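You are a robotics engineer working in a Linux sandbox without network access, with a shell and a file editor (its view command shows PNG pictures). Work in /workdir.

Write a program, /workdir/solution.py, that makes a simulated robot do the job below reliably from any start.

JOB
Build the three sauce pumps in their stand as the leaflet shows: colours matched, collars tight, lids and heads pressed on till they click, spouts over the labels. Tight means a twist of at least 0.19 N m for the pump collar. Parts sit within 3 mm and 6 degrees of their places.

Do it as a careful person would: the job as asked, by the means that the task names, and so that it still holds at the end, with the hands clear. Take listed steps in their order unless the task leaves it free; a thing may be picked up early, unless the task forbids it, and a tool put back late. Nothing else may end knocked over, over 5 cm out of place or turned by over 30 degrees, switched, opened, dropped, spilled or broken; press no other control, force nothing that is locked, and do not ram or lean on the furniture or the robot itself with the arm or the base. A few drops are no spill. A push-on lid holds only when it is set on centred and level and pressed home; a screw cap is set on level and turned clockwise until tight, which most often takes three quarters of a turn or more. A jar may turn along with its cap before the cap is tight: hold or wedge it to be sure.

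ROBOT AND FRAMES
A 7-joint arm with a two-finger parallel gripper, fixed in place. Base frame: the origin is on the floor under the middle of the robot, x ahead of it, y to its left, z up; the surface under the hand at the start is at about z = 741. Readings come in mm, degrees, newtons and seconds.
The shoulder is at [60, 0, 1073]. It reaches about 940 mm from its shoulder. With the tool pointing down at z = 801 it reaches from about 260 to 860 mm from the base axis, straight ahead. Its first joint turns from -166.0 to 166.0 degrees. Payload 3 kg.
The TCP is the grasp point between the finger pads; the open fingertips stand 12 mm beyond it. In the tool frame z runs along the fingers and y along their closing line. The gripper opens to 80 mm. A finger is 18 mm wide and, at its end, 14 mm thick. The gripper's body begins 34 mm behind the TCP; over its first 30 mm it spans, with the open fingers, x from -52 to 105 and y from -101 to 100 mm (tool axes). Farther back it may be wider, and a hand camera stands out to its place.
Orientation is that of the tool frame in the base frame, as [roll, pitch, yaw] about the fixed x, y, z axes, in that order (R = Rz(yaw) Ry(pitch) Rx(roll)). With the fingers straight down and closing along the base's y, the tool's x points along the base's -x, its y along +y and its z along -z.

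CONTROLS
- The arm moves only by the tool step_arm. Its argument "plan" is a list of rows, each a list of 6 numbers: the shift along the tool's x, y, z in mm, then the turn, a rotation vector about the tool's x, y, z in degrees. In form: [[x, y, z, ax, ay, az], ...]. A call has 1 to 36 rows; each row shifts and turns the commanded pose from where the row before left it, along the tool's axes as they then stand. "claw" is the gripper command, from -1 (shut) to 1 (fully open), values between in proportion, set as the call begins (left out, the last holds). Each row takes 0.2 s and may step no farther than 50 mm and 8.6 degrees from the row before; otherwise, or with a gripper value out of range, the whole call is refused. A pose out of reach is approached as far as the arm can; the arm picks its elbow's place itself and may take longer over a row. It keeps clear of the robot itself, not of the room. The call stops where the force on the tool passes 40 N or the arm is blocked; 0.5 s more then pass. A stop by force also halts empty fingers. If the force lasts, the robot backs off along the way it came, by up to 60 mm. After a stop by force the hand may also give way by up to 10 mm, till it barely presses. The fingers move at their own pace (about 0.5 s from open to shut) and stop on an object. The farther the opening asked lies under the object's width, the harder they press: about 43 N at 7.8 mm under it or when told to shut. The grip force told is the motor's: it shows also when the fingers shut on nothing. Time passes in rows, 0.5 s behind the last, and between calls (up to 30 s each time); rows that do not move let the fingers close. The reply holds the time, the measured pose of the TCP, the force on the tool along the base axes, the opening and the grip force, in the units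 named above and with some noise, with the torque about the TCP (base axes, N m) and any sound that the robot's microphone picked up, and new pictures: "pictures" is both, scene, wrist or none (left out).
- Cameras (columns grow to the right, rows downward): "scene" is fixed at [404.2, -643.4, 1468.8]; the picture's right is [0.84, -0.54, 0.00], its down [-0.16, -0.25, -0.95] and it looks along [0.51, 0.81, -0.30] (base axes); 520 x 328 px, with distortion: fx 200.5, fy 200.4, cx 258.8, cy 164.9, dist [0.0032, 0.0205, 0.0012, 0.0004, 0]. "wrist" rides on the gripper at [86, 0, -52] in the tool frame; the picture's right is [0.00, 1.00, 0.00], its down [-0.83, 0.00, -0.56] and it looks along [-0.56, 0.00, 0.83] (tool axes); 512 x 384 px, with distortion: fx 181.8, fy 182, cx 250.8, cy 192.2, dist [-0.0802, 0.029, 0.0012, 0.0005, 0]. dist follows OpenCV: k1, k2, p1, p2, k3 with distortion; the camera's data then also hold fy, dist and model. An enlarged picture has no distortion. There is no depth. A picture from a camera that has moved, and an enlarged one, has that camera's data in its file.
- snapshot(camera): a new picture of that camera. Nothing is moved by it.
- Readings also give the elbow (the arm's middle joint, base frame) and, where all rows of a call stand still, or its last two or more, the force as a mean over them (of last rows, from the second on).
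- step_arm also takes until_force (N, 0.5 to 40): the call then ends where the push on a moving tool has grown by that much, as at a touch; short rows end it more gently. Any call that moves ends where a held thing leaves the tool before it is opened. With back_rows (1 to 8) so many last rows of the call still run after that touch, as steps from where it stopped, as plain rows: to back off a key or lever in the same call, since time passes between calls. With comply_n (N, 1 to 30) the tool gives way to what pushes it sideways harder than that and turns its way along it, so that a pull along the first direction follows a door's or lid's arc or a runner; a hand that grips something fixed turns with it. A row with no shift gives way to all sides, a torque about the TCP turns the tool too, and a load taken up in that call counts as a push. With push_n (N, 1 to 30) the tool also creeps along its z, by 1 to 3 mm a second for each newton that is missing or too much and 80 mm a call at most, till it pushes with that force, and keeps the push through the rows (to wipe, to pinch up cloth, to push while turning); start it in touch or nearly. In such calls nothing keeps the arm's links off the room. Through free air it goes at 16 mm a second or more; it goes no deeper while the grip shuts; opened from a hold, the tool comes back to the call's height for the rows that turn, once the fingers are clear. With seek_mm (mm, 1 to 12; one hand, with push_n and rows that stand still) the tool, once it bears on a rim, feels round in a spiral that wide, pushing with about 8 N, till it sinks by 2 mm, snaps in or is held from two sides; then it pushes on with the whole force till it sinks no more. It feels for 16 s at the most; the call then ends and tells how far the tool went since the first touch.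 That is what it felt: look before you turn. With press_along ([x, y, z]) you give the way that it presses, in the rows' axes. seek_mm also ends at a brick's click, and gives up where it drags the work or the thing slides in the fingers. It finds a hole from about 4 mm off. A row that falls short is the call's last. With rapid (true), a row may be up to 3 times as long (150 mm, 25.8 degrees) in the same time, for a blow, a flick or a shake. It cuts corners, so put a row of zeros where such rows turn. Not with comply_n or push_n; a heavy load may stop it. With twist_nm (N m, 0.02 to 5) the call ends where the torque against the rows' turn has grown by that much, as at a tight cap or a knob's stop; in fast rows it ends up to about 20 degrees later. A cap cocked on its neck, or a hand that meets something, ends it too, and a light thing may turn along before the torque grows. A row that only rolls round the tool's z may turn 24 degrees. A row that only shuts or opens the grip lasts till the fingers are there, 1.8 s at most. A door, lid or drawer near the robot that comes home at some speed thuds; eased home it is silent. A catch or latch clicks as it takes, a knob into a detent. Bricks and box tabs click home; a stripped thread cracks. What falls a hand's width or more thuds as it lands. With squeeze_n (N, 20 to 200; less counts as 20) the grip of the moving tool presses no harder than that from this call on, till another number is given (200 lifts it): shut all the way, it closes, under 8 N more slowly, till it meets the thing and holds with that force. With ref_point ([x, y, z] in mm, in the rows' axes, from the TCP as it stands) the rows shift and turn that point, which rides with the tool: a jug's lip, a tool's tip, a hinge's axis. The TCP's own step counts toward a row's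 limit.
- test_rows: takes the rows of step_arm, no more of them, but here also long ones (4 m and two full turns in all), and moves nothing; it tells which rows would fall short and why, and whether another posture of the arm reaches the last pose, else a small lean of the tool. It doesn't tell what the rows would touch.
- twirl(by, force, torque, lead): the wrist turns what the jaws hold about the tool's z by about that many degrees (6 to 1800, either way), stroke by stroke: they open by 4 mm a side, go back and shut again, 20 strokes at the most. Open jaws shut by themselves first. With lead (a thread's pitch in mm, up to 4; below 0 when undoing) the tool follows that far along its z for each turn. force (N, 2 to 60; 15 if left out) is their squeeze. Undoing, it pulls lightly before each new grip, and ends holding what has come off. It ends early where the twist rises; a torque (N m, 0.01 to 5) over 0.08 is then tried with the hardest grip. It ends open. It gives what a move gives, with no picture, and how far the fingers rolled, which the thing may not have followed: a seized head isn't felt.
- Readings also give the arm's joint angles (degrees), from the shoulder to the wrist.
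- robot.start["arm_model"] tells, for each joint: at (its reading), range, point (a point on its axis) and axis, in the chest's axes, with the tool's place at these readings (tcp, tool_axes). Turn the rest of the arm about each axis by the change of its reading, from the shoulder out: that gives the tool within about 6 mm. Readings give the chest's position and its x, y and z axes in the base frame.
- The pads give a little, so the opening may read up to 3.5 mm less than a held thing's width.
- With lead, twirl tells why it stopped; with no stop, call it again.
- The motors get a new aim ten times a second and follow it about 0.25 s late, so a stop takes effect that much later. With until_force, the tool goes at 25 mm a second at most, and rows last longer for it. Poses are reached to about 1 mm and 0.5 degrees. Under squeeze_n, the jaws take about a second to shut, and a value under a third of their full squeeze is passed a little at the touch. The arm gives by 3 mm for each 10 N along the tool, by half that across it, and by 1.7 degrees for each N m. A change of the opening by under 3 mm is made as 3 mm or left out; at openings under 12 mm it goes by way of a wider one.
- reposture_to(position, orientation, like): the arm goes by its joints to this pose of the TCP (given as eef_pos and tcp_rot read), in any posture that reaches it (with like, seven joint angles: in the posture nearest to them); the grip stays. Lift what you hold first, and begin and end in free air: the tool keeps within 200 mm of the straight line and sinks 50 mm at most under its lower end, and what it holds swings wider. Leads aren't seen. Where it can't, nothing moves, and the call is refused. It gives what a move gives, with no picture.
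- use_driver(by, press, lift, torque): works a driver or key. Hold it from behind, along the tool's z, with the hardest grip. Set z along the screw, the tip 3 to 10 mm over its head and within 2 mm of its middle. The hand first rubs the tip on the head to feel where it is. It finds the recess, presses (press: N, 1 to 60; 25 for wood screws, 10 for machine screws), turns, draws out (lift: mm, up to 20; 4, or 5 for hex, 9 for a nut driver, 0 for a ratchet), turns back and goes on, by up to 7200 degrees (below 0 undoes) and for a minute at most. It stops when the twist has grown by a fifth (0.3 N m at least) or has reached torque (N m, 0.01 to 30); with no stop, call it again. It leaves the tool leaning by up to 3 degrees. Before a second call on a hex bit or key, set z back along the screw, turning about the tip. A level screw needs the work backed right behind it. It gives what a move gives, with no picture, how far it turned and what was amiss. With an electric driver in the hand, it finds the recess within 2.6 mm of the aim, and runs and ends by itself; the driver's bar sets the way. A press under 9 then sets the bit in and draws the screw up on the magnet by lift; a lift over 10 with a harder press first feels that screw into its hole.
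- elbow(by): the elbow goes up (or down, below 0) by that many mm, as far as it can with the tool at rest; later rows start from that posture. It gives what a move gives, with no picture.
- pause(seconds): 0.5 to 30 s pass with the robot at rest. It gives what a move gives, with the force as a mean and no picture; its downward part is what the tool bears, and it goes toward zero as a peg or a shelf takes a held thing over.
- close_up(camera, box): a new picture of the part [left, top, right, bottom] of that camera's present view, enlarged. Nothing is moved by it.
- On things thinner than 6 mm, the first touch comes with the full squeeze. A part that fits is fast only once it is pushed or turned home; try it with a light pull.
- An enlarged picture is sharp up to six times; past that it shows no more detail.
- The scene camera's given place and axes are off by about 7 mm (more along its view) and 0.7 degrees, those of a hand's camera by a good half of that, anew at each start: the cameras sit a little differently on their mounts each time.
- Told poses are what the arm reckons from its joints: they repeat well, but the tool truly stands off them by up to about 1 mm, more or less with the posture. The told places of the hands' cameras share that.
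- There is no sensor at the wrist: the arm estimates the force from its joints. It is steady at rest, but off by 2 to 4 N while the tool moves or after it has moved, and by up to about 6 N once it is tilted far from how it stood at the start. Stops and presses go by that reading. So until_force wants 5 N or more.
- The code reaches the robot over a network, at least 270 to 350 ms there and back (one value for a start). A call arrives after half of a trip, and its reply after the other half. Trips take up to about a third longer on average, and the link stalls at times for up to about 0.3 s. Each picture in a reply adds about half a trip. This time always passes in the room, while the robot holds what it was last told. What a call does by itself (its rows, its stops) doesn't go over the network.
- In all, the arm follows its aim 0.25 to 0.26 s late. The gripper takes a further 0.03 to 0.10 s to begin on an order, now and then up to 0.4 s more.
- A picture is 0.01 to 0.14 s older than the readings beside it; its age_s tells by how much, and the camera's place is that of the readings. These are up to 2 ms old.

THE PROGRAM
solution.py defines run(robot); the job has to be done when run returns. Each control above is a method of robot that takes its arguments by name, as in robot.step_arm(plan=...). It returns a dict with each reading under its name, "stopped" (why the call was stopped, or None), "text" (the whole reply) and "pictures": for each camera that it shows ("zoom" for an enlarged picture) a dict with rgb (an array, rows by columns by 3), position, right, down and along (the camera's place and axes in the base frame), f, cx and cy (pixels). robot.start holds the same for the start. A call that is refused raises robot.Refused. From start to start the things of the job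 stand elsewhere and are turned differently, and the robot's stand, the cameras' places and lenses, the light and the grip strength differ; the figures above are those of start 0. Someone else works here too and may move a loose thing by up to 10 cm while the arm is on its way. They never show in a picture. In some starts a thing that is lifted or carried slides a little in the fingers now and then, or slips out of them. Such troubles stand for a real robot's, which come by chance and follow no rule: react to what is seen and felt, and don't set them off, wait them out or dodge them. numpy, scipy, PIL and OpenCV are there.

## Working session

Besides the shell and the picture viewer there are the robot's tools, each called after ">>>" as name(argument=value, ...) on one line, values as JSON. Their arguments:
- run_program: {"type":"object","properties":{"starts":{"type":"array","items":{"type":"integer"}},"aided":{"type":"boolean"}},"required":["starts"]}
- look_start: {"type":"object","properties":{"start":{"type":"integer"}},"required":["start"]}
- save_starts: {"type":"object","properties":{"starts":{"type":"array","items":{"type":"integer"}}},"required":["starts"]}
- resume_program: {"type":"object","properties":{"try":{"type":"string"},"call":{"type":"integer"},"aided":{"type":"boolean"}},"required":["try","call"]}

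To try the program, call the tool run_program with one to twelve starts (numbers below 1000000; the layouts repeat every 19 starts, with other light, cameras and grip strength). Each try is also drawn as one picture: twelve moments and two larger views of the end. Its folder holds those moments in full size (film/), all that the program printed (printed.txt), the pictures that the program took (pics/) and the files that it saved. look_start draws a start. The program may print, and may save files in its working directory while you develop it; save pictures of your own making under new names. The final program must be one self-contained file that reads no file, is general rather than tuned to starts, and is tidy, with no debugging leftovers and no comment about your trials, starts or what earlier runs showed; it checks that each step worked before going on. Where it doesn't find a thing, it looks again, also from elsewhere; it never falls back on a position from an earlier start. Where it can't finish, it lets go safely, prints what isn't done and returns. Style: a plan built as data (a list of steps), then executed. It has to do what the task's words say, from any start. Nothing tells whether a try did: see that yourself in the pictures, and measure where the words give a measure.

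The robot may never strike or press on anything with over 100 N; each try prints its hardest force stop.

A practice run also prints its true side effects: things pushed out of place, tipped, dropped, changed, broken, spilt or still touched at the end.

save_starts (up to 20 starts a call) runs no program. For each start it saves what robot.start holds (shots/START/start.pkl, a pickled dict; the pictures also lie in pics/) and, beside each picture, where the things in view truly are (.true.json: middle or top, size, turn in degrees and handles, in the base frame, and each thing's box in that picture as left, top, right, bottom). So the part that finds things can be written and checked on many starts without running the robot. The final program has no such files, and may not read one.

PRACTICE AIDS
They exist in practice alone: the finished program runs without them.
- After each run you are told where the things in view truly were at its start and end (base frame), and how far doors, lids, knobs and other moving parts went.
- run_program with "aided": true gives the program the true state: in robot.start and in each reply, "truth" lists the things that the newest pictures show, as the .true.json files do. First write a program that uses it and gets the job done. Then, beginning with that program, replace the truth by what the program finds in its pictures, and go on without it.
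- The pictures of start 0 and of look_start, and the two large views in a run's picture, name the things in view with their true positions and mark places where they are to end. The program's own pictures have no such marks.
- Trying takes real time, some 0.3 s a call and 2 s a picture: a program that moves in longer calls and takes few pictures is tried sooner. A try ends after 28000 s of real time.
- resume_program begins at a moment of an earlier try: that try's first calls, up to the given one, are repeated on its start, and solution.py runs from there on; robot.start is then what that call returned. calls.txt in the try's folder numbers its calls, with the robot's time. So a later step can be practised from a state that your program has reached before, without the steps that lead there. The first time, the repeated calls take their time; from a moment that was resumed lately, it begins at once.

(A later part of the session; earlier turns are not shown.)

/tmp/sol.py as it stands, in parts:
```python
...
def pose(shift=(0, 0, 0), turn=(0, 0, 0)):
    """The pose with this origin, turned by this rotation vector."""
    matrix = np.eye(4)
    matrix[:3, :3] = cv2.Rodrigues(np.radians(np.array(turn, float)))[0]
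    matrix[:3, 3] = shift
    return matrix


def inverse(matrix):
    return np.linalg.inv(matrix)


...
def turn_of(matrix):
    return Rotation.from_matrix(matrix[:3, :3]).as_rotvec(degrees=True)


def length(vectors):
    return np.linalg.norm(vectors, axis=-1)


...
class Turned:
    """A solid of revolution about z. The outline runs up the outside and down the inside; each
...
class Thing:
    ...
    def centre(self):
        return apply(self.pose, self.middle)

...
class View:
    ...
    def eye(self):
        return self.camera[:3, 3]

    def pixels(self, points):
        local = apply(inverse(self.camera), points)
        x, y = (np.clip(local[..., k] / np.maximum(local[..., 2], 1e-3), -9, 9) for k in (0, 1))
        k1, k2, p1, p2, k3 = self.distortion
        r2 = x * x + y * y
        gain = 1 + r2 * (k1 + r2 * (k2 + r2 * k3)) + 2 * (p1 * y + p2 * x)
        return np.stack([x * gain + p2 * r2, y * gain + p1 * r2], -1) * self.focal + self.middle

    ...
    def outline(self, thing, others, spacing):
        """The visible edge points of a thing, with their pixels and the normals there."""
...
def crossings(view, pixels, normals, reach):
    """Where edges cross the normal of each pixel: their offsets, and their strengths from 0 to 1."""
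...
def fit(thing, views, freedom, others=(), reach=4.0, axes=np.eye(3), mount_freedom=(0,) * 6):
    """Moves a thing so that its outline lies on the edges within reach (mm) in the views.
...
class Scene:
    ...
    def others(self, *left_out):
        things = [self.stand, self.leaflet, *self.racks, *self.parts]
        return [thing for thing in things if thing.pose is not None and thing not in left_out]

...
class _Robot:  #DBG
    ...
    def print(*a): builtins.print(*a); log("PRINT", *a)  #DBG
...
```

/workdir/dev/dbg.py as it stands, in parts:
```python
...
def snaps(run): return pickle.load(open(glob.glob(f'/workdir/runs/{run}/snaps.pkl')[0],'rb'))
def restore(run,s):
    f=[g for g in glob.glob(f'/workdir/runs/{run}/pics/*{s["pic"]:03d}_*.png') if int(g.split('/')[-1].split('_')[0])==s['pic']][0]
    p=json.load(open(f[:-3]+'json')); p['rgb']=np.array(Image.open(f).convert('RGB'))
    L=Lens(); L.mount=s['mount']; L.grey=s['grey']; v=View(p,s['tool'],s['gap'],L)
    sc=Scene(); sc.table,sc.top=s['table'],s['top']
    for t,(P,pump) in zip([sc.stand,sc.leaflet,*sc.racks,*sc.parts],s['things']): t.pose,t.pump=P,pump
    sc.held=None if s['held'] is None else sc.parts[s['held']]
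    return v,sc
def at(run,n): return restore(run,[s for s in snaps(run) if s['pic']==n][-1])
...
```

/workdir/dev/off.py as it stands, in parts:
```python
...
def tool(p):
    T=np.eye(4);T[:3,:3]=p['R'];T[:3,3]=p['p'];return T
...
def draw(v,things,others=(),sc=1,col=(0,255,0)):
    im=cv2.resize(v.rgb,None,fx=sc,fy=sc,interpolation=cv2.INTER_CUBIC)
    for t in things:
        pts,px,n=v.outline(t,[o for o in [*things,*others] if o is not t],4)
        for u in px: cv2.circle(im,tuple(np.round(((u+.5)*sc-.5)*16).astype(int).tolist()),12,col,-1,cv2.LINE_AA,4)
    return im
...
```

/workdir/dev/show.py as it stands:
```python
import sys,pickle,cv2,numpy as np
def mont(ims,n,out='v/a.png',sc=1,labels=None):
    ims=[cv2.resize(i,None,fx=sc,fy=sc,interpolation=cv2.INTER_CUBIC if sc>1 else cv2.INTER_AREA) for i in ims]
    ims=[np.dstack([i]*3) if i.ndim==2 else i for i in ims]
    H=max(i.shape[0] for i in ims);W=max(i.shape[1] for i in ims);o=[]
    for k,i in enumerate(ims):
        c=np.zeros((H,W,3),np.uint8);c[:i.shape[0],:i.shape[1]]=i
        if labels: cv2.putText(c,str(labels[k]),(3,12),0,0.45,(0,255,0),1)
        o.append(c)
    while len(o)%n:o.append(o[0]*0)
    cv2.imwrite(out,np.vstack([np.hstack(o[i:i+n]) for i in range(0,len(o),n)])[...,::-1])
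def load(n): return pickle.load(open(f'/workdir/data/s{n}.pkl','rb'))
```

```bash
cd /workdir && cat dev/off.py dev/fake.py dev/par.sh dev/t12.py; ls runs/020_start2 runs/020_start2/film; python3 dev/dbg.py 020_start10 44 49 020_start2 221 228
```

```text
import sys,glob,pickle,json
sys.path.insert(0,'/workdir/dev')
from show import mont,load
src=''.join(open(f).read() for f in sorted(glob.glob('/workdir/dev/src/*.py')))
open('/tmp/sol.py','w').write(src); sys.path.insert(0,'/tmp')
from sol import *
import sol
np.set_printoptions(precision=2,suppress=True,linewidth=170)
def tool(p):
    T=np.eye(4);T[:3,:3]=p['R'];T[:3,3]=p['p'];return T
def views(P,mount,gap=80):
    out=[]; L=Lens(); L.mount=mount
    for p in P:
        v=View(p,tool(p),p.get('gap',gap),L); v.tag=p['tag']; v.truth=p.get('truth'); out.append(v)
    return out
def truths(P):
    out=[]
    for p in P:
        for t in p.get('truth') or []:
            if not any(o['name']==t['name'] and np.linalg.norm(np.subtract(o['centre'],t['centre']))<8 for o in out): out.append(t)
    return out
def thing_of(t):
    w=t['name'].split(); kind=w[-1]; sauce=w[0] if w[0] in SAUCES else None
    T=pose((*t['centre'][:2],t['foot_top_z'][0]),(0,0,t['yaw']))
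    if kind=='head': T=T@pose((0,23,0))
    return Thing(kind,sauce,T)
def draw(v,things,others=(),sc=1,col=(0,255,0)):
    im=cv2.resize(v.rgb,None,fx=sc,fy=sc,interpolation=cv2.INTER_CUBIC)
    for t in things:
        pts,px,n=v.outline(t,[o for o in [*things,*others] if o is not t],4)
        for u in px: cv2.circle(im,tuple(np.round(((u+.5)*sc-.5)*16).astype(int).tolist()),12,col,-1,cv2.LINE_AA,4)
    return im
def scene(n):
    sc=Scene(); sc.table,sc.top,L=pickle.load(open(f'/workdir/data/scene{n}.pkl','rb'))
    for t,(k,s,p) in zip([sc.stand,sc.leaflet,*sc.racks,*sc.parts],L): t.pose=p
    return sc
# dry run: a kinematic stand-in that checks the code paths for crashes
from off import *
import os
os.chdir('/tmp'); n=int(sys.argv[1]); P=load(n) if 0 else None
st=pickle.load(open('/workdir/shots/0/start.pkl','rb'))
class R:
    Refused=ValueError
    def __init__(s):
        s.start=st; s.T=pose(st['eef_pos'])@DOWN; s.C=inverse(s.T)@camera_of(st['pictures']['wrist']); s.gap=80; s.rows=0; s.b=None
    def pic(s):
        C=s.T@s.C; return dict(st['pictures']['wrist'],position=C[:3,3],right=C[:3,0],down=C[:3,1],along=C[:3,2])
    def snapshot(s,camera): return dict(text='',pictures=dict(wrist=s.pic()))
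    def close_up(s,camera,box): return dict(text='',pictures=dict(zoom=s.pic()))
    def step_arm(s,plan,claw=None,until_force=0,**k):
        assert 1<=len(plan)<=36
        for r in plan:
            assert length(r[:3])<=50 and (length(r[3:])<=8.6 or (abs(r[5])<=24 and length(r[3:5])<1e-9 and length(r[:2])<1e-9)),r
            s.T=s.T@pose(r[:3],r[3:]); s.rows+=1
            a=sol._S['arm']
            if not a.reaches(s.T): sol.log('UNREACH',a.polar(s.T),a.stretch(s.T))
        if claw is not None: s.gap=40*(claw+1) if claw>-1 else s.w
        return dict(st,eef_pos=s.T[:3,3].round(1),tcp_rot=Rotation.from_matrix(s.T[:3,:3]).as_euler('xyz',degrees=True).round(1),finger_gap=s.gap,text='heard: snap'*(until_force==22))
r=R()
def survey(s):
    sc=scene(n); s.scene.table,s.scene.top=sc.table,sc.top
    for a,b in zip([s.scene.stand,s.scene.leaflet,*s.scene.racks,*s.scene.parts],[sc.stand,sc.leaflet,*sc.racks,*sc.parts]): a.pose=b.pose
sol.Scout.survey=survey; sol.fit=lambda *a,**k:.9; sol.match=lambda *a,**k:.9
pk=sol.Builder.pick
def pick(s,part,seat=None): r.w=SPECS[part.kind].width; return pk(s,part,seat)
sol.Builder.pick=pick
sol.run(r); print(r.rows,sol._S['calls'])
export OMP_NUM_THREADS=1 OPENBLAS_NUM_THREADS=1
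(python3 $1 0 1 2 3 4 5 6 7 8 > /tmp/o1 2>&1 & python3 $1 9 10 11 12 13 14 15 16 17 18 > /tmp/o2 2>&1; wait; cat /tmp/o1 /tmp/o2)
from off import *
import time
class FA(Arm):
    def __init__(s): s.shoulder=np.array([60.,0,1073]); s.gap=50; s.aim=s.tool=s.from_polar(500,40,950)
def d(p,g):
    if not g: return 'NONE'
    q=arm.polar(p.pose@g.way[0]); return f'{g.cost:.0f}'+'s'*(len(g.way)>1)+('R%.0f'%abs(np.degrees(g.way[0][2,1])) if abs(g.way[0][2,1])>.06 and p.kind!='jar' else '')+(f'/w{q[3]:.0f}L{length(q[4:]):.0f}' if length(q[4:])>1 else '')
for n in map(int,sys.argv[1:]):
    sc=scene(n); arm=FA(); pl=Planner(arm,sc); out=f'{n}'; t0=time.time()
    for kind,sp in SPECS.items():
        for p in sc.parts:
            if p.kind in ('collar','head') and KINDS.index(p.kind)>KINDS.index(kind) and pl.is_urgent(p,KINDS.index(kind)):
                g=pl.grasp(p); out+=f' ({p}:'+d(p,g)+f'r{pl.room:.0f}'
                try: p.pose=pl.free_spot(p,inverse(g.way[-1]),pl.seat(p.kind,p.sauce or 'mustard')); out+=str(apply(inverse(sc.stand.pose),p.pose[:3,3])[:2].round())+')'
                except Setback: out+='NOSPOT)'
        ps=[p for p in sc.parts if p.kind==kind]; out+=f' |{kind[0]}'
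        for k in range(3):
            seat=lambda p:pl.seat(kind,p.sauce or SAUCES[k]); G=[]
            for p in ps: w=pl.gain_by_waiting(p,p.sauce or SAUCES[k]); g=pl.grasp(p,seat(p)); G.append((w,pl.room,g,p))
            c,room,g,p=min(G,key=lambda e:e[0]); ps.remove(p)
            out+=' '+d(p,g)+(f'r{room:.0f}' if room<12 else '')
            if not g:
                g=pl.grasp(p); out+='>'+d(p,g)
                if g: out+=str(apply(inverse(sc.stand.pose),pl.free_spot(p,inverse(g.way[-1]),seat(p))[:3,3])[:2].round())
            p.pose=seat(p); p.pump=p.sauce or SAUCES[k]
    print(out,'%.0fs'%(time.time()-t0),flush=True)
runs/020_start2:
calls.txt
film
film.png
log.txt
moves.txt
pics
printed.txt
snaps.pkl
solution.py

runs/020_start2/film:
00_0s.png
01_39s.png
02_65s.png
03_131s.png
04_186s.png
05_234s.png
06_332s.png
07_417s.png
08_574s.png
09_785s.png
10_871s.png
11_996s.pngTraceback (most recent call last):
  File "/workdir/dev/dbg.py", line 17, in <module>
    v,sc=at(run,abs(int(a))); im=draw(v,[t for t in sc.others() if t.kind!='leaflet'] if int(a)>0 else [],sc=1.25)
         ~~^^^^^^^^^^^^^^^^^
  File "/workdir/dev/dbg.py", line 12, in at
    def at(run,n): return restore(run,[s for s in snaps(run) if s['pic']==n][-1])
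                          ~~~~~~~^^^^^^^^^^^^^^^^^^^^^^^^^^^^^^^^^^^^^^^^^^^^^^^^
  File "/workdir/dev/dbg.py", line 5, in restore
    f=[g for g in glob.glob(f'/workdir/runs/{run}/pics/*{s["pic"]:03d}_*.png') if int(g.split('/')[-1].split('_')[0])==s['pic']][0]
      ~~~~~~~~~~~~~~~~~~~~~~~~~~~~~~~~~~~~~~~~~~~~~~~~~~~~~~~~~~~~~~~~~~~~~~~~~~~~~~~~~~~~~~~~~~~~~~~~~~~~~~~~~~~~~~~~~~~~~~~~~~^^^
IndexError: list index out of range
```

```bash
cd /workdir && ls runs/020_start10/pics | grep png | head -60 | tr '\n' ' '; ls runs/020_start2/pics | grep png | wc -l; ls runs/020_start2/pics | grep png | tail -5; grep -n -E "snapshot|close_up" runs/020_start2/calls.txt | wc -l; sed -n 1,8p runs/020_start2/calls.txt | cut -c1-200; grep -E "turned|pushed" runs/020_start2/log.txt | sed -n 13,48p | cut -c1-100; du -sh runs; df -h /workdir | tail -1
```

```text
000_scene.png 000_wrist.png 001_wrist.png 004_wrist.png 005_zoom.png 007_wrist.png 008_zoom.png 011_wrist.png 012_zoom.png 014_wrist.png 015_zoom.png 018_wrist.png 019_zoom.png 022_wrist.png 023_zoom.png 025_wrist.png 026_zoom.png 027_zoom.png 029_zoom.png 031_wrist.png 032_zoom.png 033_zoom.png 034_zoom.png 037_wrist.png 038_zoom.png 039_zoom.png 040_zoom.png 043_wrist.png 044_zoom.png 045_zoom.png 046_zoom.png 049_wrist.png 050_zoom.png 052_zoom.png 059_zoom.png 062_wrist.png 064_zoom.png 066_wrist.png 069_wrist.png 072_wrist.png 074_wrist.png 078_wrist.png 080_wrist.png 083_wrist.png 085_wrist.png 088_wrist.png 091_wrist.png 095_wrist.png 097_wrist.png 100_wrist.png 102_wrist.png 104_wrist.png 108_wrist.png 111_wrist.png 114_wrist.png 116_wrist.png 118_wrist.png 121_wrist.png 124_wrist.png 125_zoom.png 164
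615_zoom.png
618_zoom.png
623_zoom.png
625_zoom.png
632_zoom.png
162
1 0.2 s snapshot
2 6.2 s step_arm
3 6.5 s snapshot
4 11.9 s step_arm
5 12.3 s snapshot
6 18.8 s step_arm
7 19.1 s snapshot
8 24.3 s step_arm
 353 pushed [0.33 0.60 -0.00] [-3.1 -3.8 21.0] [-0.03 0.51 0.00]
 354 turned None 92.23 135.00 [-4.0 -3.0 19.8] [0.10 -0.36 0.11]  [55.0, 43.4, 4.5, 84.3, -3.9, 51.5
 355 turned None -0.71 134.20 [-2.9 -1.1 20.4] [-0.11 -0.12 0.22]  [67.9, 44.2, -12.2, 83.9, 10.8, 5
 356 turned None -93.67 133.80 [-1.4 -5.5 22.1] [-0.25 0.02 0.10]  [80.2, 47.9, -28.7, 82.7, 25.7, 5
 398 pushed [0.01 1.0 -0.19] [-4.2 -2.0 20.9] [-0.13 -0.03 -0.05]
 399 turned None 92.06 139.30 [-2.7 -1.2 19.8] [-0.23 0.25 0.01]  [48.3, 37.3, 1.7, 93.9, -1.6, 48.5
 400 turned None -0.79 138.50 [-1.9 -0.5 19.0] [-0.19 -0.01 -0.05]  [62.6, 38.3, -15.1, 94.1, 12.6, 
 401 turned None -93.99 137.30 [-1.5 0.3 18.8] [-0.11 0.07 0.15]  [75.9, 42.3, -31.4, 93.3, 26.6, 51
 409 pushed [-0.09 1.1 -0.87] [-4.5 -3.3 19.1] [0.12 0.02 0.07]
 410 turned None 91.73 136.50 [-2.2 -2.1 19.0] [-0.03 0.17 -0.02]  [48.6, 37.5, 1.3, 94.1, -1.1, 47.
 411 turned None -1.14 135.30 [-1.4 0.6 17.6] [-0.02 -0.01 -0.02]  [63.1, 38.9, -15.7, 93.6, 12.9, 4
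 412 turned None -94.05 134.00 [-0.3 0.3 18.1] [-0.05 0.21 0.07]  [76.5, 43.0, -32.2, 93.0, 27.6, 51
 420 pushed [0.31 0.81 -0.04] [-4.1 -3.2 21.0] [-0.14 0.19 -0.10]
 421 turned None 91.97 135.20 [-3.3 -1.2 22.0] [-0.68 0.47 -0.02]  [50.4, 38.0, -0.8, 93.2, 0.3, 49.
 422 turned None -0.82 134.80 [-6.1 -1.2 21.0] [0.05 0.34 0.14]  [64.5, 39.2, -17.5, 93.6, 15.6, 49.
 423 turned None -93.82 134.80 [-6.6 -1.3 24.0] [-0.11 -0.11 0.11]  [78.3, 43.8, -34.5, 92.9, 30.0, 
 431 pushed [0.8 1.7 -0.5] [-4.6 -3.1 21.3] [0.03 0.10 -0.11]
 432 turned None 92.53 132.10 [-4.9 -3.2 19.7] [-0.28 0.42 0.28]  [51.8, 38.1, -2.4, 93.8, 1.9, 48.1
 433 turned None -0.79 132.10 [-7.3 -2.3 20.8] [-0.17 0.01 0.19]  [65.7, 39.9, -18.9, 93.3, 15.9, 49
 434 turned None -93.90 131.70 [-4.9 0.3 18.4] [-0.24 0.17 0.21]  [78.5, 44.4, -34.8, 92.4, 30.3, 52
 480 pushed [0.98 0.98 -0.20] [-3.0 -3.2 20.7] [-0.06 0.00 0.01]
 481 turned None 92.16 138.80 [-4.7 -4.2 20.3] [-0.33 0.20 0.01]  [43.1, 34.9, -2.9, 98.2, 2.4, 46.8
 482 turned None -0.75 137.50 [-7.3 -5.7 18.7] [-0.18 0.00 0.05]  [57.9, 36.8, -19.7, 97.9, 15.8, 47
 483 turned None -94.10 136.10 [-5.2 -0.5 19.1] [-0.11 0.18 -0.11]  [71.2, 41.7, -35.8, 96.9, 29.8, 
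 491 pushed [0.38 1.3 -0.58] [-5.0 -4.1 20.7] [0.02 0.17 0.05]
 492 turned None 92.23 137.00 [-4.3 -5.4 18.4] [-0.01 0.12 0.08]  [44.1, 35.2, -4.0, 98.1, 3.2, 46.8
 493 turned None -0.82 135.70 [-6.5 -6.0 19.7] [-0.08 0.17 0.09]  [59.6, 37.4, -21.7, 97.8, 17.4, 48
 494 turned None -93.96 134.70 [-4.7 -2.0 21.0] [-0.31 0.20 0.04]  [72.4, 42.4, -37.2, 96.9, 31.5, 5
 502 pushed [0.9 1.7 -1.7] [-3.7 -2.2 18.9] [-0.22 0.36 -0.14]
 503 turned None 92.14 133.40 [-3.5 -4.7 19.2] [-0.29 0.34 0.01]  [45.3, 35.5, -5.4, 98.3, 4.2, 46.3
 504 turned None -0.47 132.80 [-9.5 -4.2 20.5] [-0.18 0.07 0.28]  [60.0, 37.8, -22.1, 97.8, 17.8, 47
 505 turned None -93.39 132.30 [-5.7 -4.4 22.4] [-0.07 0.37 0.31]  [73.9, 43.7, -39.2, 96.3, 33.4, 5
 513 pushed [0.58 0.78 -0.80] [-6.6 -4.1 22.0] [-0.23 0.16 -0.19]
 514 turned None 92.79 132.00 [-4.9 -2.2 18.4] [-0.20 0.34 0.30]  [46.6, 35.8, -6.8, 98.0, 5.3, 46.5
 515 turned None -0.36 132.00 [-8.6 -3.6 19.4] [-0.11 0.27 0.40]  [62.1, 38.5, -24.7, 97.7, 20.5, 48
 516 turned None -93.39 131.70 [-6.2 -1.3 20.4] [-0.37 0.13 0.25]  [74.8, 44.2, -40.3, 96.5, 34.8, 5
1.5G	runs
/dev/vda        252G  3.7G   78G   5% /
```

```bash
cd /workdir && python3 - <<'E'
import re
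s=open('dev/dbg.py').read()
s=s.replace('''    f=[g for g in glob.glob(f'/workdir/runs/{run}/pics/*{s["pic"]:03d}_*.png') if int(g.split('/')[-1].split('_')[0])==s['pic']][0]
''','''    f=picfile(run,s['pic'])
''')
s=s.replace('''def restore(''','''def picfile(run,n):
    calls=[int(l.split()[0]) for l in open(f'/workdir/runs/{run}/calls.txt') if l.split()[3] in ('snapshot','close_up')]
    fs=sorted((g for g in glob.glob(f'/workdir/runs/{run}/pics/*.png') if '/000_' not in g),key=lambda g:int(g.split('/')[-1].split('_')[0]))
    return fs[calls.index(n)]
def restore(''')
s=s.replace("def at(run,n): return restore(run,[s for s in snaps(run) if s['pic']==n][-1])","def at(run,n):\n    S=snaps(run); n=max(s['pic'] for s in S if s['pic']<=n); return restore(run,[s for s in S if s['pic']==n][-1])")
open('dev/dbg.py','w').write(s)
E
python3 dev/dbg.py 020_start10 44 49 020_start2 221 228 -221 -228
```

```text
(no output)
```

View /workdir/v/a.png

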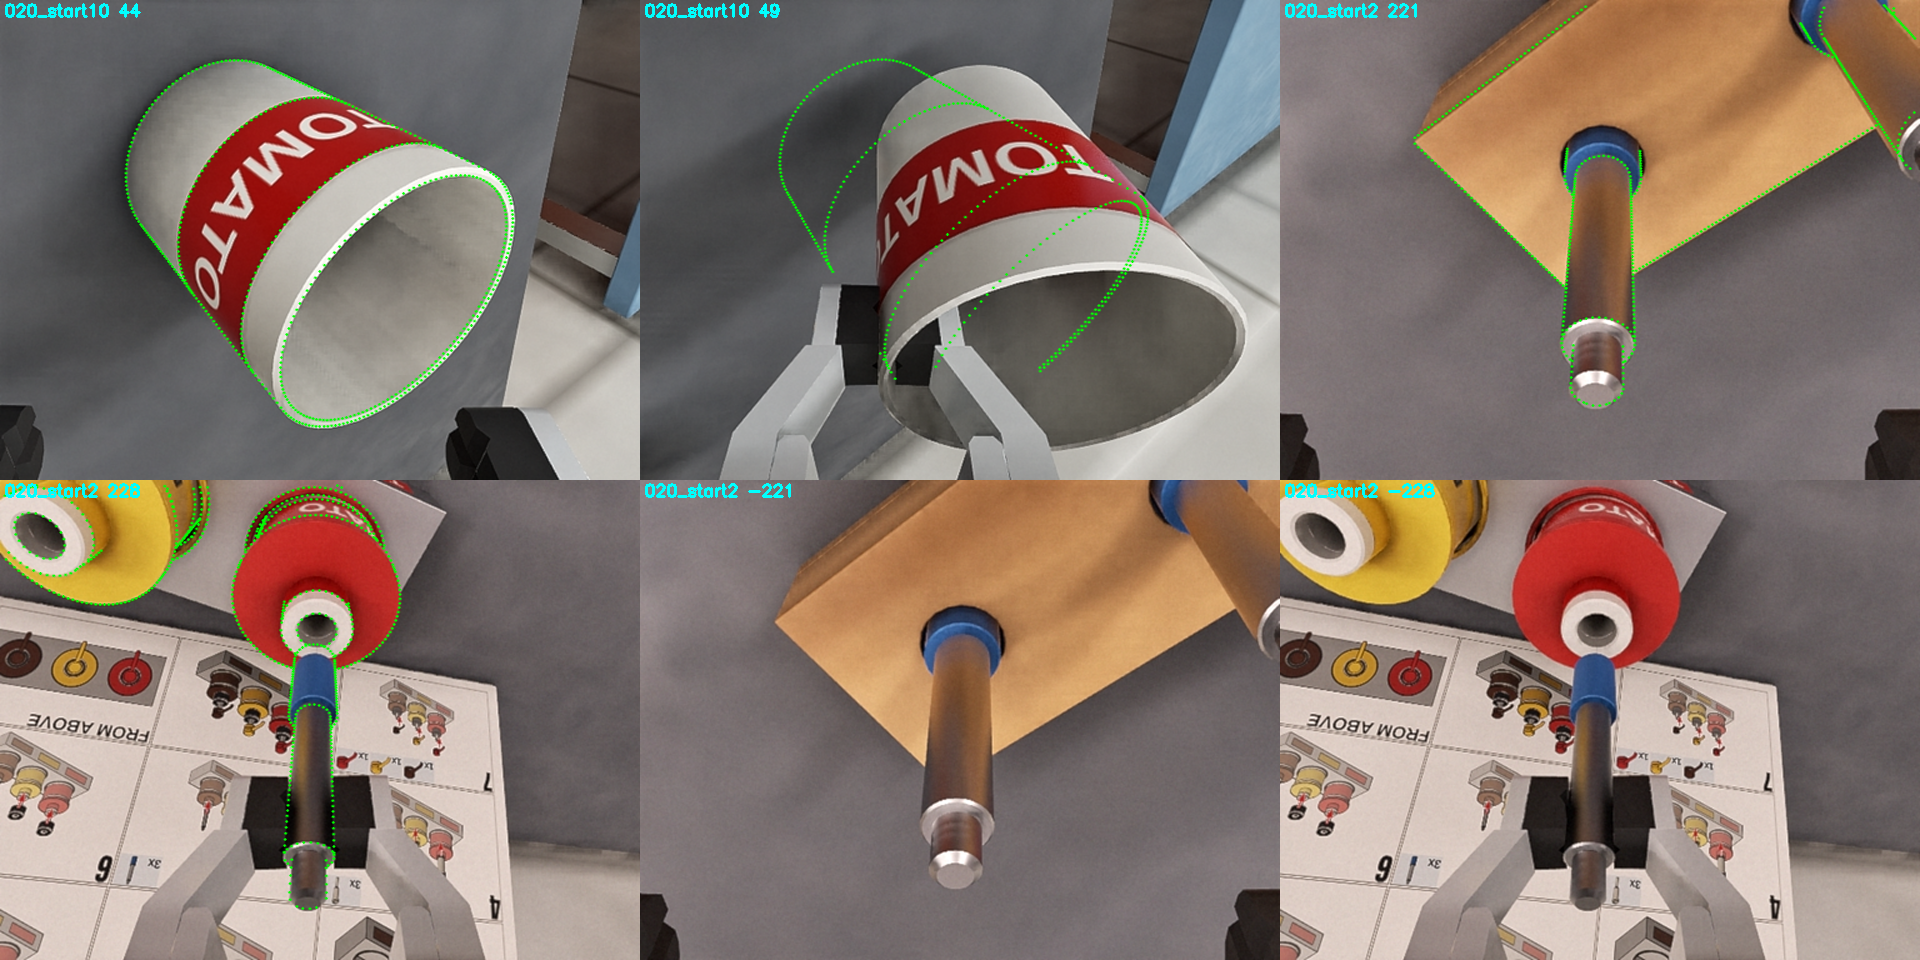

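```bash
cd /workdir && awk '/STEP install plunger/{f=1} /STEP install collar/{f=0} f' runs/020_start2/log.txt | grep -v "true.*\(jar\|barrel\)" | grep -v "pump .*\(jar\|lid\)" | cut -c1-130 | head -42; cat dev/t13.py | head -40
```

```text
 216 STEP install plunger tomato
 216 grasp 0.25 19.78 1 [469.3 12.6 818.3 -10.0 -0.0 0.0]
 219 confirm True [515.6 102.5 743.3] [-1.8 -0.2] 2.11
 219       true pump plunger [518.0, 103.0] [744.0, 837.0] yaw -50.00 tilt 0
 221 confirm True [514.9 102.4 743.4] [-0.64 -0.09] 2.77
 221       true pump plunger [518.0, 103.0] [744.0, 837.0] yaw -50.00 tilt 0
 224 closed 11.90 [0.10 0.30 0.40]
 226 grip 1 0.83 [2.7 0.5 75.4] [2.0 0.2 -0.2] [-0.2 2.1 0.0]
 228 grip 1 0.80 [1.0 0.1 75.0] [-1.7 -0.4 -0.4] [0.3 -2.4 -0.0]
 228 pump barrel 1.00 [0.02 -0.34 0.21] 16.62 0.30
 228       true pump plunger [437.0, 615.0] [885.0, 980.0] yaw 6.00 tilt 5
 231 lower 0 0 True [0.6 0.3 61.2] [0.00 0.90 0.20]
 234 lower 1 0 True [0.7 0.4 61.3] [-0.20 0.50 0.20]
 237 lower -1 0 True [-0.1 0.3 4.9] [1.4 0.90 1.3]
 240 seat 0.94 [-1.8 -1.1 0.6] 0.38 -0.00
 240       true pump plunger [437.0, 615.0] [810.0, 903.0] yaw 4.00 tilt 0
 240 STEP install plunger mustard
 240 grasp 0.50 20.80 1 [444.3 19.5 818.3 -20.0 -0.0 -0.0]
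 243 confirm True [477.5 148.7 743.3] [-2.4 0.3] 1.69
 243       true pump plunger [480.0, 148.0] [744.0, 837.0] yaw -50.00 tilt 0
 245 confirm True [476.3 148.2 743.4] [-1.2 -0.46] 2.78
 245       true pump plunger [480.0, 148.0] [744.0, 837.0] yaw -50.00 tilt 0
 248 closed 11.20 [-2.1 -0.2 0.7]
 250 grip 1 0.84 [0.8 0.4 74.8] [1.8 -0.1 -0.2] [-0.2 2.1 0.0]
 252 grip 1 0.78 [-1.9 0.1 74.0] [-2.7 -0.4 -0.8] [0.3 -3.4 -0.0]
 252 pump barrel 1.00 [0.06 -0.17 -0.07] 16.34 0.39
 252       true pump plunger [505.0, 524.0] [884.0, 979.0] yaw 6.00 tilt 5
 254 grip 1 0.81 [-0.8 0.1 73.9] [1.1 0.05 -0.05] [-0.01 0.64 0.00]
 254 pump barrel 0.98 [-0.10 0.16 0.21] 16.56 0.38
 254       true pump plunger [505.0, 524.0] [884.0, 978.0] yaw 6.00 tilt 2
 257 lower 0 0 True [0.6 0.3 61.7] [-0.3 -0.2 1.8]
 260 lower 1 0 True [0.3 0.2 61.9] [-0.9 0.0 2.4]
 263 lower -1 0 True [0.3 0.3 5.1] [0.2 0.7 3.0]
 266 seat 0.93 [2.4 -1.7 0.6] 1.58 0.00
 266       true pump plunger [505.0, 525.0] [810.0, 903.0] yaw 5.00 tilt 0
 266 STEP install plunger barbecue
 266 grasp 0.00 25.00 1 [427.1 27.0 818.3 -0.0 0.0 0.0]
 269 confirm True [438.7 193.1 743.3] [-2.6 -0.7] 1.70
 269       true pump plunger [441.0, 194.0] [744.0, 837.0] yaw -50.00 tilt 0
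 271 confirm True [437.5 192.4 743.4] [-1.2 -0.68] 2.69
 271       true pump plunger [441.0, 194.0] [744.0, 837.0] yaw -50.00 tilt 0
 274 closed 11.80 [0.1 2.5 0.2]
from off import *
ims=[]
for a in sys.argv[1:]:
    n,s=a.split(':'); sc=scene(int(n)); im=np.full((560,600,3),235,np.uint8)
    h=[p for p in sc.parts if p.kind=='head' and p.sauce[0]==s][0]; c=h.pose[:3,3]
    az=bearing(c-[60,0,0]); R=pose(turn=(0,0,90-az))@pose(-c)
    px=lambda p:np.int32(np.c_[300+apply(R,p)[:,0]*1.6,280-apply(R,p)[:,1]*1.6])
    for r in (25,50,100): cv2.circle(im,(300,280),int(r*1.6),(200,200,255),1)
    col=dict(tomato=(220,0,0),mustard=(200,170,0),barbecue=(110,60,20))
    for t in sc.others():
        k=col.get(t.sauce,dict(collar=(0,0,0),plunger=(0,0,255),rack=(210,170,110)).get(t.kind,(120,120,120)))
        for u in px(apply(t.pose,t.points)): cv2.circle(im,tuple(u.tolist()),1,k,-1)
    cv2.putText(im,f'{a} r={length(c[:2]-[60,0]):.0f} Z={sc.table:.0f}',(5,545),0,.8,(0,0,0),2); ims.append(im)
while len(ims)%3: ims.append(ims[0]*0)
cv2.imwrite('v/a.png',np.vstack([np.hstack(ims[i:i+3]) for i in range(0,len(ims),3)])[...,::-1])
```

```bash
cd /workdir && cat > dev/t16.py <<'E'
from dbg import *
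from scipy.optimize import least_squares
run='020_start2'
V=[]
for n,mode in [(219,'r'),(221,'r'),(243,'r'),(245,'r'),(269,'r'),(271,'r'),(226,'h'),(228,'h'),(250,'h'),(252,'h'),(254,'h'),(276,'h'),(278,'h'),(240,'s'),(266,'s')]:
    v,sc=at(run,n)
    t=sc.held if mode=='h' else min((p for p in sc.parts if p.kind=='plunger'),key=lambda p:length((p.pose-v.tool)[:2,3]))
    if mode=='h': t.pose=v.tool@pose((0,0,75),(180,0,0))
    else: t.pose=pose((*t.centre()[:2],t.pose[2,3]))
    V.append((v,sc,t,mode))
names='rb hb rs hs rt H ch cb'.split()
x0=np.array([8.2,35,5.9,83,4,93,1,1.])
def shape(x):
    rb,hb,rs,hs,rt,H,ch,cb=x
    return Turned([(0,0,'blue'),(rb-cb,0),(rb,cb),(rb,hb-cb),(rb-cb,hb),(rs,hb,'steel'),(rs,hs),(rt,hs),(rt,H-ch),(rt-ch,H),(0,H)])
def score(x,refit):
    tot=0
    for v,sc,t,mode in V:
        t.solids=[shape(x)]; oth=sc.others(t) if mode!='h' else ()
        old=t.pose
        fit(t,[v],(2,2,0 if mode=='r' else 2,0,0,0),oth,1.5,v.tool[:3,:3] if mode=='h' else np.eye(3))
        pts,px,nn=v.outline(t,oth,2); off,st=crossings(v,px,nn,5)
        tot+=(np.minimum(1,2*st)*np.exp(-.5*(off/1.3)**2)).max(1).mean()
        if not refit: t.pose=old
    return tot/len(V)
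x=x0.copy(); best=score(x,1); print(best)
for st in (.6,.3,.15):
  for rep in range(2):
    for i in range(len(x)):
        for sg in (1,-1):
            while 1:
                y=x.copy(); y[i]+=sg*st*(1 if names[i][0] in 'hH' else .3); s=score(y,0)
                if s>best+1e-4: x,best=y,s; best=score(x,1)
                else: break
    print(best,dict(zip(names,x.round(2))),flush=True)
for v,sc,t,mode in V:
    t.solids=[shape(x)]; old=t.pose; oth=sc.others(t) if mode!='h' else ()
    q=fit(t,[v],(3,3,0 if mode=='r' else 3,3,3,0),oth,2)
    print(mode,round(q,2),(inverse(v.tool)@old)[:3,3] if mode=='h' else old[:3,3]-[0,0,sc.table],(t.pose-old)[:3,3],turn_of(inverse(old)@t.pose))
E
cd dev && time python3 t16.py
```

```text
0.7857811210216998
0.8470917220501805 {'rb': np.float64(8.02), 'hb': np.float64(32.0), 'rs': np.float64(5.9), 'hs': np.float64(83.0), 'rt': np.float64(4.0), 'H': np.float64(93.0), 'ch': np.float64(1.0), 'cb': np.float64(-0.98)}
0.8613593623823429 {'rb': np.float64(7.84), 'hb': np.float64(31.4), 'rs': np.float64(5.9), 'hs': np.float64(83.0), 'rt': np.float64(4.0), 'H': np.float64(93.6), 'ch': np.float64(1.18), 'cb': np.float64(-0.98)}
0.8764852706425794 {'rb': np.float64(7.93), 'hb': np.float64(31.1), 'rs': np.float64(5.99), 'hs': np.float64(83.0), 'rt': np.float64(4.0), 'H': np.float64(93.6), 'ch': np.float64(1.18), 'cb': np.float64(-0.98)}
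0.8764852706425794 {'rb': np.float64(7.93), 'hb': np.float64(31.1), 'rs': np.float64(5.99), 'hs': np.float64(83.0), 'rt': np.float64(4.0), 'H': np.float64(93.6), 'ch': np.float64(1.18), 'cb': np.float64(-0.98)}
0.8764852706425794 {'rb': np.float64(7.93), 'hb': np.float64(31.1), 'rs': np.float64(5.99), 'hs': np.float64(83.0), 'rt': np.float64(4.0), 'H': np.float64(93.6), 'ch': np.float64(1.18), 'cb': np.float64(-0.98)}
0.8764852706425794 {'rb': np.float64(7.93), 'hb': np.float64(31.1), 'rs': np.float64(5.99), 'hs': np.float64(83.0), 'rt': np.float64(4.0), 'H': np.float64(93.6), 'ch': np.float64(1.18), 'cb': np.float64(-0.98)}
r 0.97 [518.79 102.57   5.5 ] [0.14 0.02 0.  ] [ 0.02 -0.11 -0.  ]
r 0.97 [519.03 102.42   5.53] [-0.04  0.07  0.  ] [ 0.06  0.03 -0.  ]
r 0.97 [480.14 148.49   5.5 ] [0.19 0.1  0.  ] [ 0.09 -0.17 -0.  ]
r 0.95 [480.39 148.01   5.52] [-0.08  0.08  0.  ] [0.07 0.07 0.  ]
r 0.94 [441.17 194.17   5.5 ] [0.12 0.09 0.  ] [ 0.08 -0.1  -0.  ]
r 0.98 [441.16 194.03   5.52] [0.04 0.06 0.  ] [ 0.05 -0.03 -0.  ]
h 0.86 [ 0.58  0.05 75.62] [-0.09  0.29 -0.44] [-0.31 -0.55  0.01]
h 0.88 [ 0.12 -0.08 75.5 ] [-0.25 -0.1  -0.37] [-0.16 -0.63 -0.  ]
h 0.81 [-0.99 -0.24 75.69] [0.28 0.24 0.51] [-0.24  0.82  0.01]
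h 0.85 [-1.31 -0.05 75.65] [-0.12  0.31  0.65] [-0.25  0.84 -0.01]
h 0.87 [-1.04 -0.04 75.45] [0.02 0.43 0.28] [-0.19  0.64  0.  ]
h 0.88 [-0.88 -0.77 75.18] [ 0.31 -0.17  0.13] [ 0.28  0.27 -0.02]
h 0.89 [-1.42 -0.11 74.92] [0.04 0.11 0.13] [-0.03  0.24 -0.  ]
s 0.94 [437.15 615.58  71.5 ] [-0.07  0.02 -0.07] [-0.02  0.08  0.  ]
s 0.94 [505.84 524.86  71.8 ] [-1.19 -1.72 -0.44] [-1.36  0.94  0.  ]
real	0m41.194s
user	0m40.318s
sys	0m0.202s
```

```bash
cd /workdir/dev && python3 - <<'E'
s=open('t16.py').read()
s=s.replace("ch cb'.split()","ch cb h0 ct'.split()").replace("x0=np.array([8.2,35,5.9,83,4,93,1,1.])","x0=np.array([8.1,32,6,83,4,93.6,1.1,.6,0,.6])")
s=s.replace("ch,cb=x","ch,cb,h0,ct=x; cb=max(cb,.1); ct=max(ct,.1)").replace("[(0,0,'blue'),(rb-cb,0),(rb,cb),(rb,hb-cb),(rb-cb,hb)","[(0,h0,'blue'),(rb-cb,h0),(rb,h0+cb),(rb,hb-ct),(rb-ct,hb)")
s+='''
ims=[]
for i in (1,6,8,13):
    v,sc,t,mode=V[i]; im=draw(v,[t],sc.others(t) if mode!='h' else (),sc=2.6); c=v.pixels(t.centre())[0]*2.6; a=int(np.clip(c-230,0,im.shape[1]-460)); ims.append(im[:,a:a+460])
cv2.imwrite('/workdir/v/a.png',np.hstack(ims)[...,::-1])
'''
open('t16.py','w').write(s)
E
python3 t16.py | sed 's/np.float64//g' | tail -16
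```

```text
0.8900302312298185 {'rb': (8.37), 'hb': (31.1), 'rs': (6.0), 'hs': (83.0), 'rt': (4.0), 'H': (93.6), 'ch': (1.28), 'cb': (0.78), 'h0': (2.4), 'ct': (0.24)}
r 0.95 [518.77 102.57   5.5 ] [0.01 0.   0.  ] [ 0.   -0.02 -0.  ]
r 0.97 [519.03 102.42   5.53] [-0.24  0.04  0.  ] [ 0.03  0.19 -0.  ]
r 0.97 [480.13 148.49   5.5 ] [0.1 0.1 0. ] [ 0.09 -0.09 -0.  ]
r 0.97 [480.38 148.01   5.52] [-0.29  0.06  0.  ] [0.06 0.23 0.  ]
r 0.94 [441.16 194.16   5.5 ] [0.03 0.04 0.  ] [ 0.04 -0.03 -0.  ]
r 0.98 [441.15 194.03   5.52] [-0.15 -0.04  0.  ] [-0.03  0.12  0.  ]
h 0.95 [-2.96 -0.03 77.12] [0.01 0.22 0.73] [-0.22  1.29  0.01]
h 0.95 [-3.31 -0.15 76.93] [-0.18 -0.07  0.86] [-0.08  1.33 -0.01]
h 0.95 [-5.39 -0.25 77.48] [-0.36  0.16  2.1 ] [-0.18  2.72  0.01]
h 0.92 [-5.55 -0.15 77.29] [-0.4  -0.31  1.94] [-0.08  2.67 -0.03]
h 0.94 [-5.43 -0.12 77.21] [-0.35 -0.22  2.11] [-0.1   2.78 -0.01]
h 0.95 [-4.95 -1.   76.69] [-0.08 -0.22  1.44] [ 0.34  2.2  -0.01]
h 0.97 [-5.33 -0.23 76.64] [-0.24 -0.27  1.48] [0.04 1.97 0.01]
s 0.94 [437.19 615.64  71.49] [-0.12 -0.07 -0.03] [-0.06  0.09  0.  ]
s 0.93 [505.87 524.9   71.81] [-1.1  -1.68 -0.45] [-1.34  0.87  0.  ]
```

View /workdir/v/a.png

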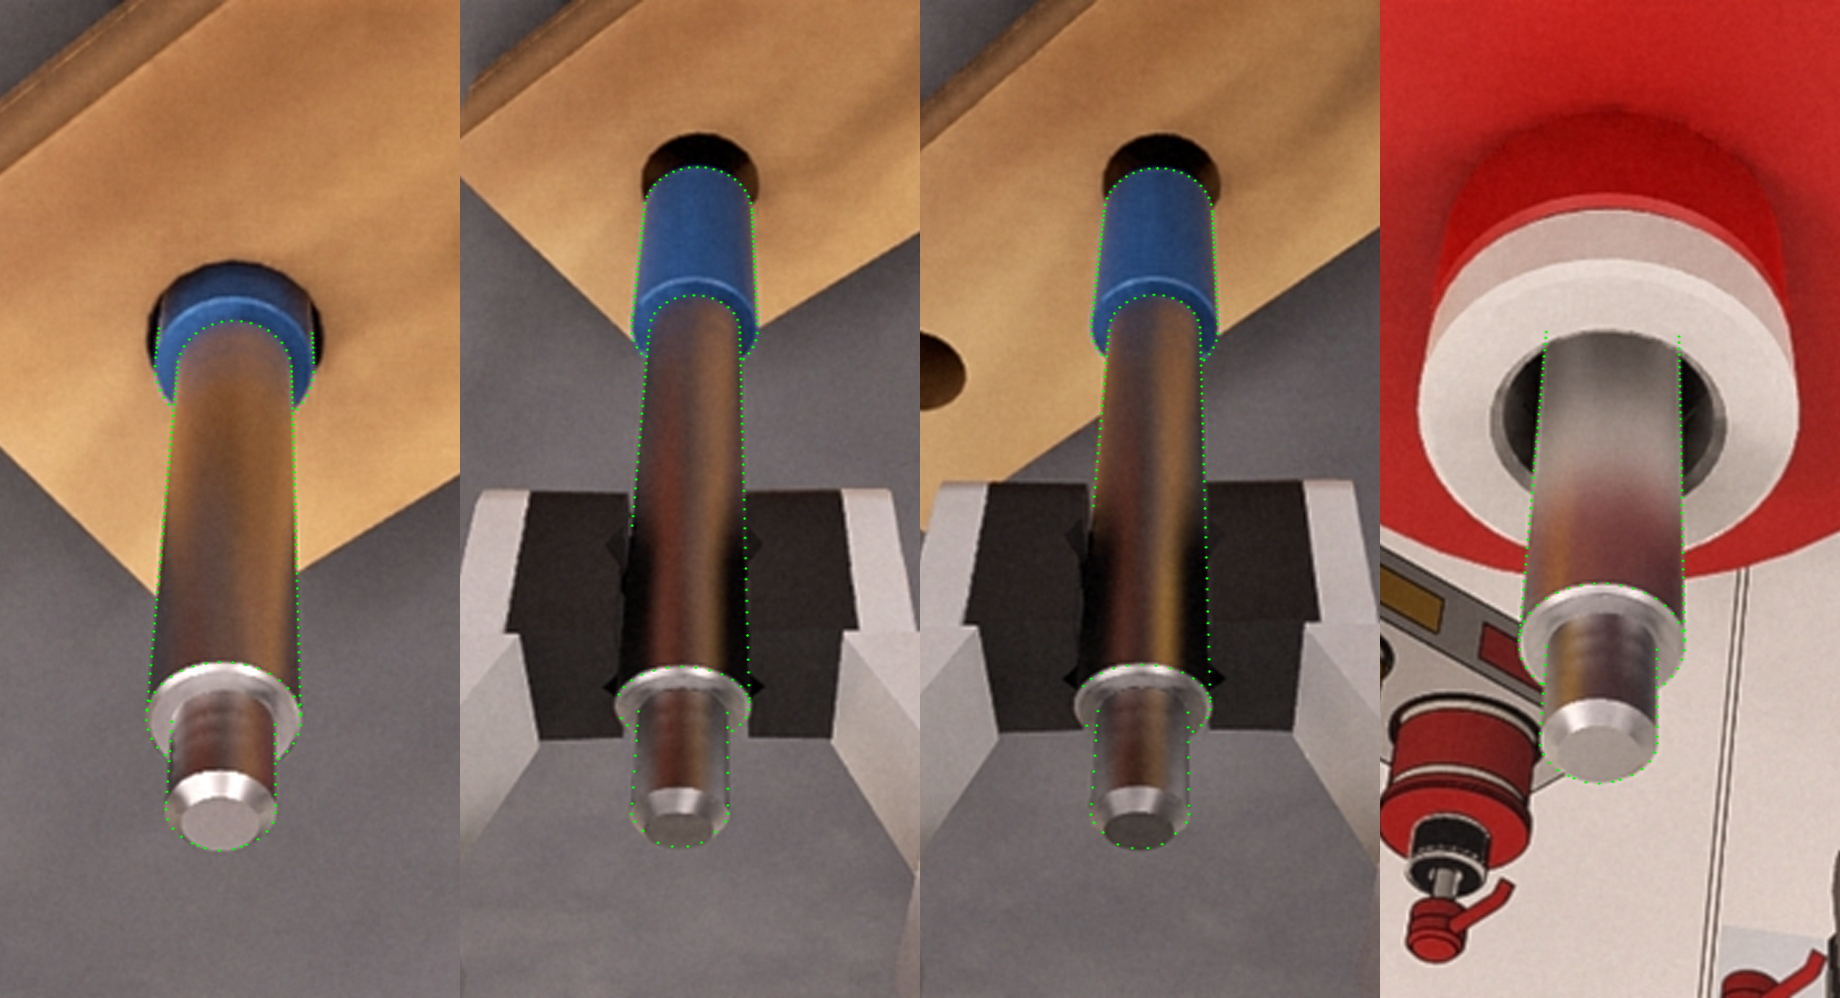

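```bash
cd /workdir && grep -E "STEP install|grip |lower" runs/020_start2/log.txt | awk '/STEP/{printf "\n%s %s %s:", $1,$4,$5; next} /grip/{ $2="";printf " |%s", $0; next} /lower/{printf " L%s,%s",$3,$4}' | cut -c1-330
```

```text
45 tomato jar: |55  1 0.97 [-0.5 34.6 81.6] [-0.7 -2.6 -1.0] [0.75 -0.19 0.00] |57  1 0.93 [-0.4 34.4 81.7] [0.09 -0.14 0.09] [0.12 0.04 0.00] L0,0
63 mustard jar: |73  1 0.96 [-0.2 -34.7 81.9] [-0.6 1.6 -1.0] [-0.51 -0.03 -0.00] |75  1 0.94 [-0.3 -34.6 82.0] [-0.08 0.12 0.15] [-0.13 0.01 0.00] L0,0
81 barbecue jar: |91  1 0.97 [-0.5 34.6 81.2] [-0.7 -2.3 -1.0] [0.25 -0.07 0.00] |93  1 0.95 [-0.5 34.6 81.3] [-0.01 -0.01 0.11] [0.04 0.03 0.00] L0,0
99 tomato lid: |109  1 0.98 [-0.7 -0.1 22.8] [0.00 -0.23 -0.47] [0.21 0.41 0.00] |111  1 0.95 [-0.7 -0.1 22.9] [0.04 -0.01 0.04] [-0.06 0.11 -0.00] L0,0
119 mustard lid: |129  1 0.87 [0.2 -0.0 23.8] [-0.94 -0.34 0.28] [-0.18 -0.22 0.00] |131  1 0.82 [0.2 -0.0 23.8] [0.01 0.00 0.03] [-0.06 0.14 -0.00] L0,0
138 barbecue lid: |148  1 0.72 [-1.7 -0.0 24.1] [-1.3 -0.19 0.53] [-0.3 4.7 0.0] |150  3 0.71 [-1.8 -0.0 24.1] [-0.11 -0.02 -0.03] [0.2 -7.4 -0.0] |152  1 0.96 [-0.9 0.0 23.9] [0.81 0.07 -0.16] [-0.1 2.6 0.0] L0,0
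159 barrel tomato: |169  1 0.98 [-2.1 0.6 110.8] [0.01 0.42 -0.51] [-0.30 -0.03 0.00] |171  1 0.92 [-2.1 0.5 110.9] [0.07 -0.08 0.18] [0.05 0.14 -0.00] L0,0
177 barrel mustard: |187  1 0.97 [-0.4 0.5 110.9] [-0.10 0.63 -0.60] [-0.19 -0.02 0.00] |189  1 0.90 [-0.4 0.4 111.1] [0.04 -0.08 0.21] [-0.02 0.14 0.00] L0,0
195 barrel barbecue: |205  1 0.96 [-0.4 1.6 110.9] [-0.01 0.72 -0.46] [-0.59 -0.09 0.00] |207  1 0.93 [-0.4 1.5 111.0] [0.09 -0.14 0.06] [0.05 0.10 -0.00] L0,0 L1,0
216 plunger tomato: |226  1 0.83 [2.7 0.5 75.4] [2.0 0.2 -0.2] [-0.2 2.1 0.0] |228  1 0.80 [1.0 0.1 75.0] [-1.7 -0.4 -0.4] [0.3 -2.4 -0.0] L0,0 L1,0 L-1,0
240 plunger mustard: |250  1 0.84 [0.8 0.4 74.8] [1.8 -0.1 -0.2] [-0.2 2.1 0.0] |252  1 0.78 [-1.9 0.1 74.0] [-2.7 -0.4 -0.8] [0.3 -3.4 -0.0] |254  1 0.81 [-0.8 0.1 73.9] [1.1 0.05 -0.05] [-0.01 0.64 0.00] L0,0 L1,0 L-1,0
266 plunger barbecue: |276  1 0.76 [1.5 -0.1 74.8] [2.5 0.4 0.0] [-0.0 3.2 0.0] |278  1 0.78 [-0.7 -0.0 73.9] [-2.1 0.1 -1.0] [-0.1 -3.4 0.0] |280  1 0.81 [-0.3 0.1 73.6] [0.38 0.10 -0.22] [-0.05 -0.05 -0.00] L0,0 L1,0 L-1,0
292 collar tomato: |302  1 0.90 [-0.6 -0.0 19.9] [-0.36 0.01 -0.51] [-0.02 -0.14 0.00] |304  1 0.92 [-0.9 -0.1 20.2] [-0.28 -0.06 0.30] [-0.18 0.02 -0.00] L0,0 L1,0 L0,0
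362 collar mustard: |380  1 0.97 [-0.8 -0.1 21.7] [-0.41 0.06 -0.29] [-0.17 -0.18 0.00] |382  1 0.96 [-1.1 -0.2 21.9] [-0.31 -0.11 0.24] [0.05 0.01 -0.00] L0,0 L1,0 L0,0
440 collar barbecue: |450  1 0.95 [-0.6 -0.1 20.4] [-0.46 0.70 -0.18] [-0.10 -0.22 0.00] |452  1 0.92 [-0.6 -0.2 20.5] [-0.01 -0.15 0.13] [0.28 0.26 0.00] L0,0 L1,0 L-1,0 L0,1 L0,-1 L2,0 L0,0
522 barbecue head: |532  1 0.90 [-0.7 -0.1 14.8] [-0.56 0.20 -0.17] [-0.23 0.39 0.37] |534  1 0.91 [-0.9 -0.1 15.0] [-0.16 -0.04 0.16] [-0.02 0.10 0.03] L0,0
541 tomato head: |551  1 0.98 [-0.4 -0.2 15.1] [-0.45 -0.28 -0.04] [0.60 -1.3 0.66] |553  1 0.99 [-0.6 -0.3 15.1] [-0.20 -0.10 0.05] [0.52 -0.45 0.04] L0,0
561 mustard head: |571  1 0.98 [-0.6 0.1 14.6] [-0.33 0.56 -0.30] [-0.9 -1.7 -0.5] |573  1 0.99 [-0.7 0.1 14.7] [-0.14 -0.05 0.11] [-0.26 0.13 0.04] L0,0
```

```bash
cd /workdir/dev && python3 - <<'E'
s=open('t16.py').read()
s=s.replace("pose((0,0,75),(180,0,0))","pose((-.7,0,75),(180,0,0))").replace("(2,2,0 if mode=='r' else 2,0,0,0),oth,1.5","{'r':(2,2,0,0,0,0),'s':(2,2,2,1,1,0),'h':(2,2,0,1,0,0)}[mode],oth,1.5")
s=s.replace("(rt,H-ch),","(rt,H-ch,'gleam'),").replace("x0=np.array([8.1,32,6,83,4,93.6,1.1,.6,0,.6])","x0=np.array([8.2,31,6,83,4,93.6,1.2,.6,0,.6])")
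open('t16.py','w').write(s)
E
python3 t16.py | sed 's/np.float64//g' | tail -16
```

```text
0.8395619492622032 {'rb': (8.15), 'hb': (31.15), 'rs': (6.0), 'hs': (82.85), 'rt': (4.0), 'H': (93.6), 'ch': (1.42), 'cb': (0.6), 'h0': (3.0), 'ct': (0.42)}
r 0.96 [518.86 102.57   5.5 ] [-0.05 -0.01  0.  ] [-0.01  0.04  0.  ]
r 0.97 [519.14 102.42   5.53] [-0.33  0.03  0.  ] [ 0.03  0.25 -0.  ]
r 0.97 [480.2  148.49   5.5 ] [0.01 0.09 0.  ] [ 0.08 -0.01 -0.  ]
r 0.95 [480.51 148.     5.52] [-0.37  0.08  0.  ] [0.07 0.28 0.  ]
r 0.94 [441.22 194.19   5.5 ] [-0.01  0.03  0.  ] [ 0.03  0.01 -0.  ]
r 0.98 [441.26 194.08   5.52] [-0.22 -0.09  0.  ] [-0.06  0.17 -0.  ]
h 0.93 [-1.28  0.27 75.  ] [ 0.99 -0.   -1.17] [0.04 1.06 0.  ]
h 0.95 [ 0.73  0.1  75.  ] [ 1.8   2.75 -0.53] [0.06 1.21 0.  ]
h 0.73 [ 0.16  0.06 75.  ] [-1.05  0.15 -2.49] [-0.17 -3.37 -0.  ]
h 0.91 [-0.56  0.2  75.  ] [2.23 2.99 0.45] [ 0.11  2.76 -0.02]
h 0.93 [-0.51  0.17 75.  ] [2.22 3.11 0.07] [ 0.08  2.61 -0.01]
h 0.93 [-0.84 -1.   75.  ] [ 2.89  1.36 -0.14] [ 0.07  2.   -0.01]
h 0.94 [-1.76 -0.11 75.  ] [1.62 2.02 0.36] [0.05 1.84 0.01]
s 0.94 [437.33 615.9   71.7 ] [-0.03 -0.02  0.02] [-0.01  0.02 -0.  ]
s 0.93 [505.48 524.23  71.75] [-0.01  0.01  0.01] [0.01 0.01 0.  ]
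```

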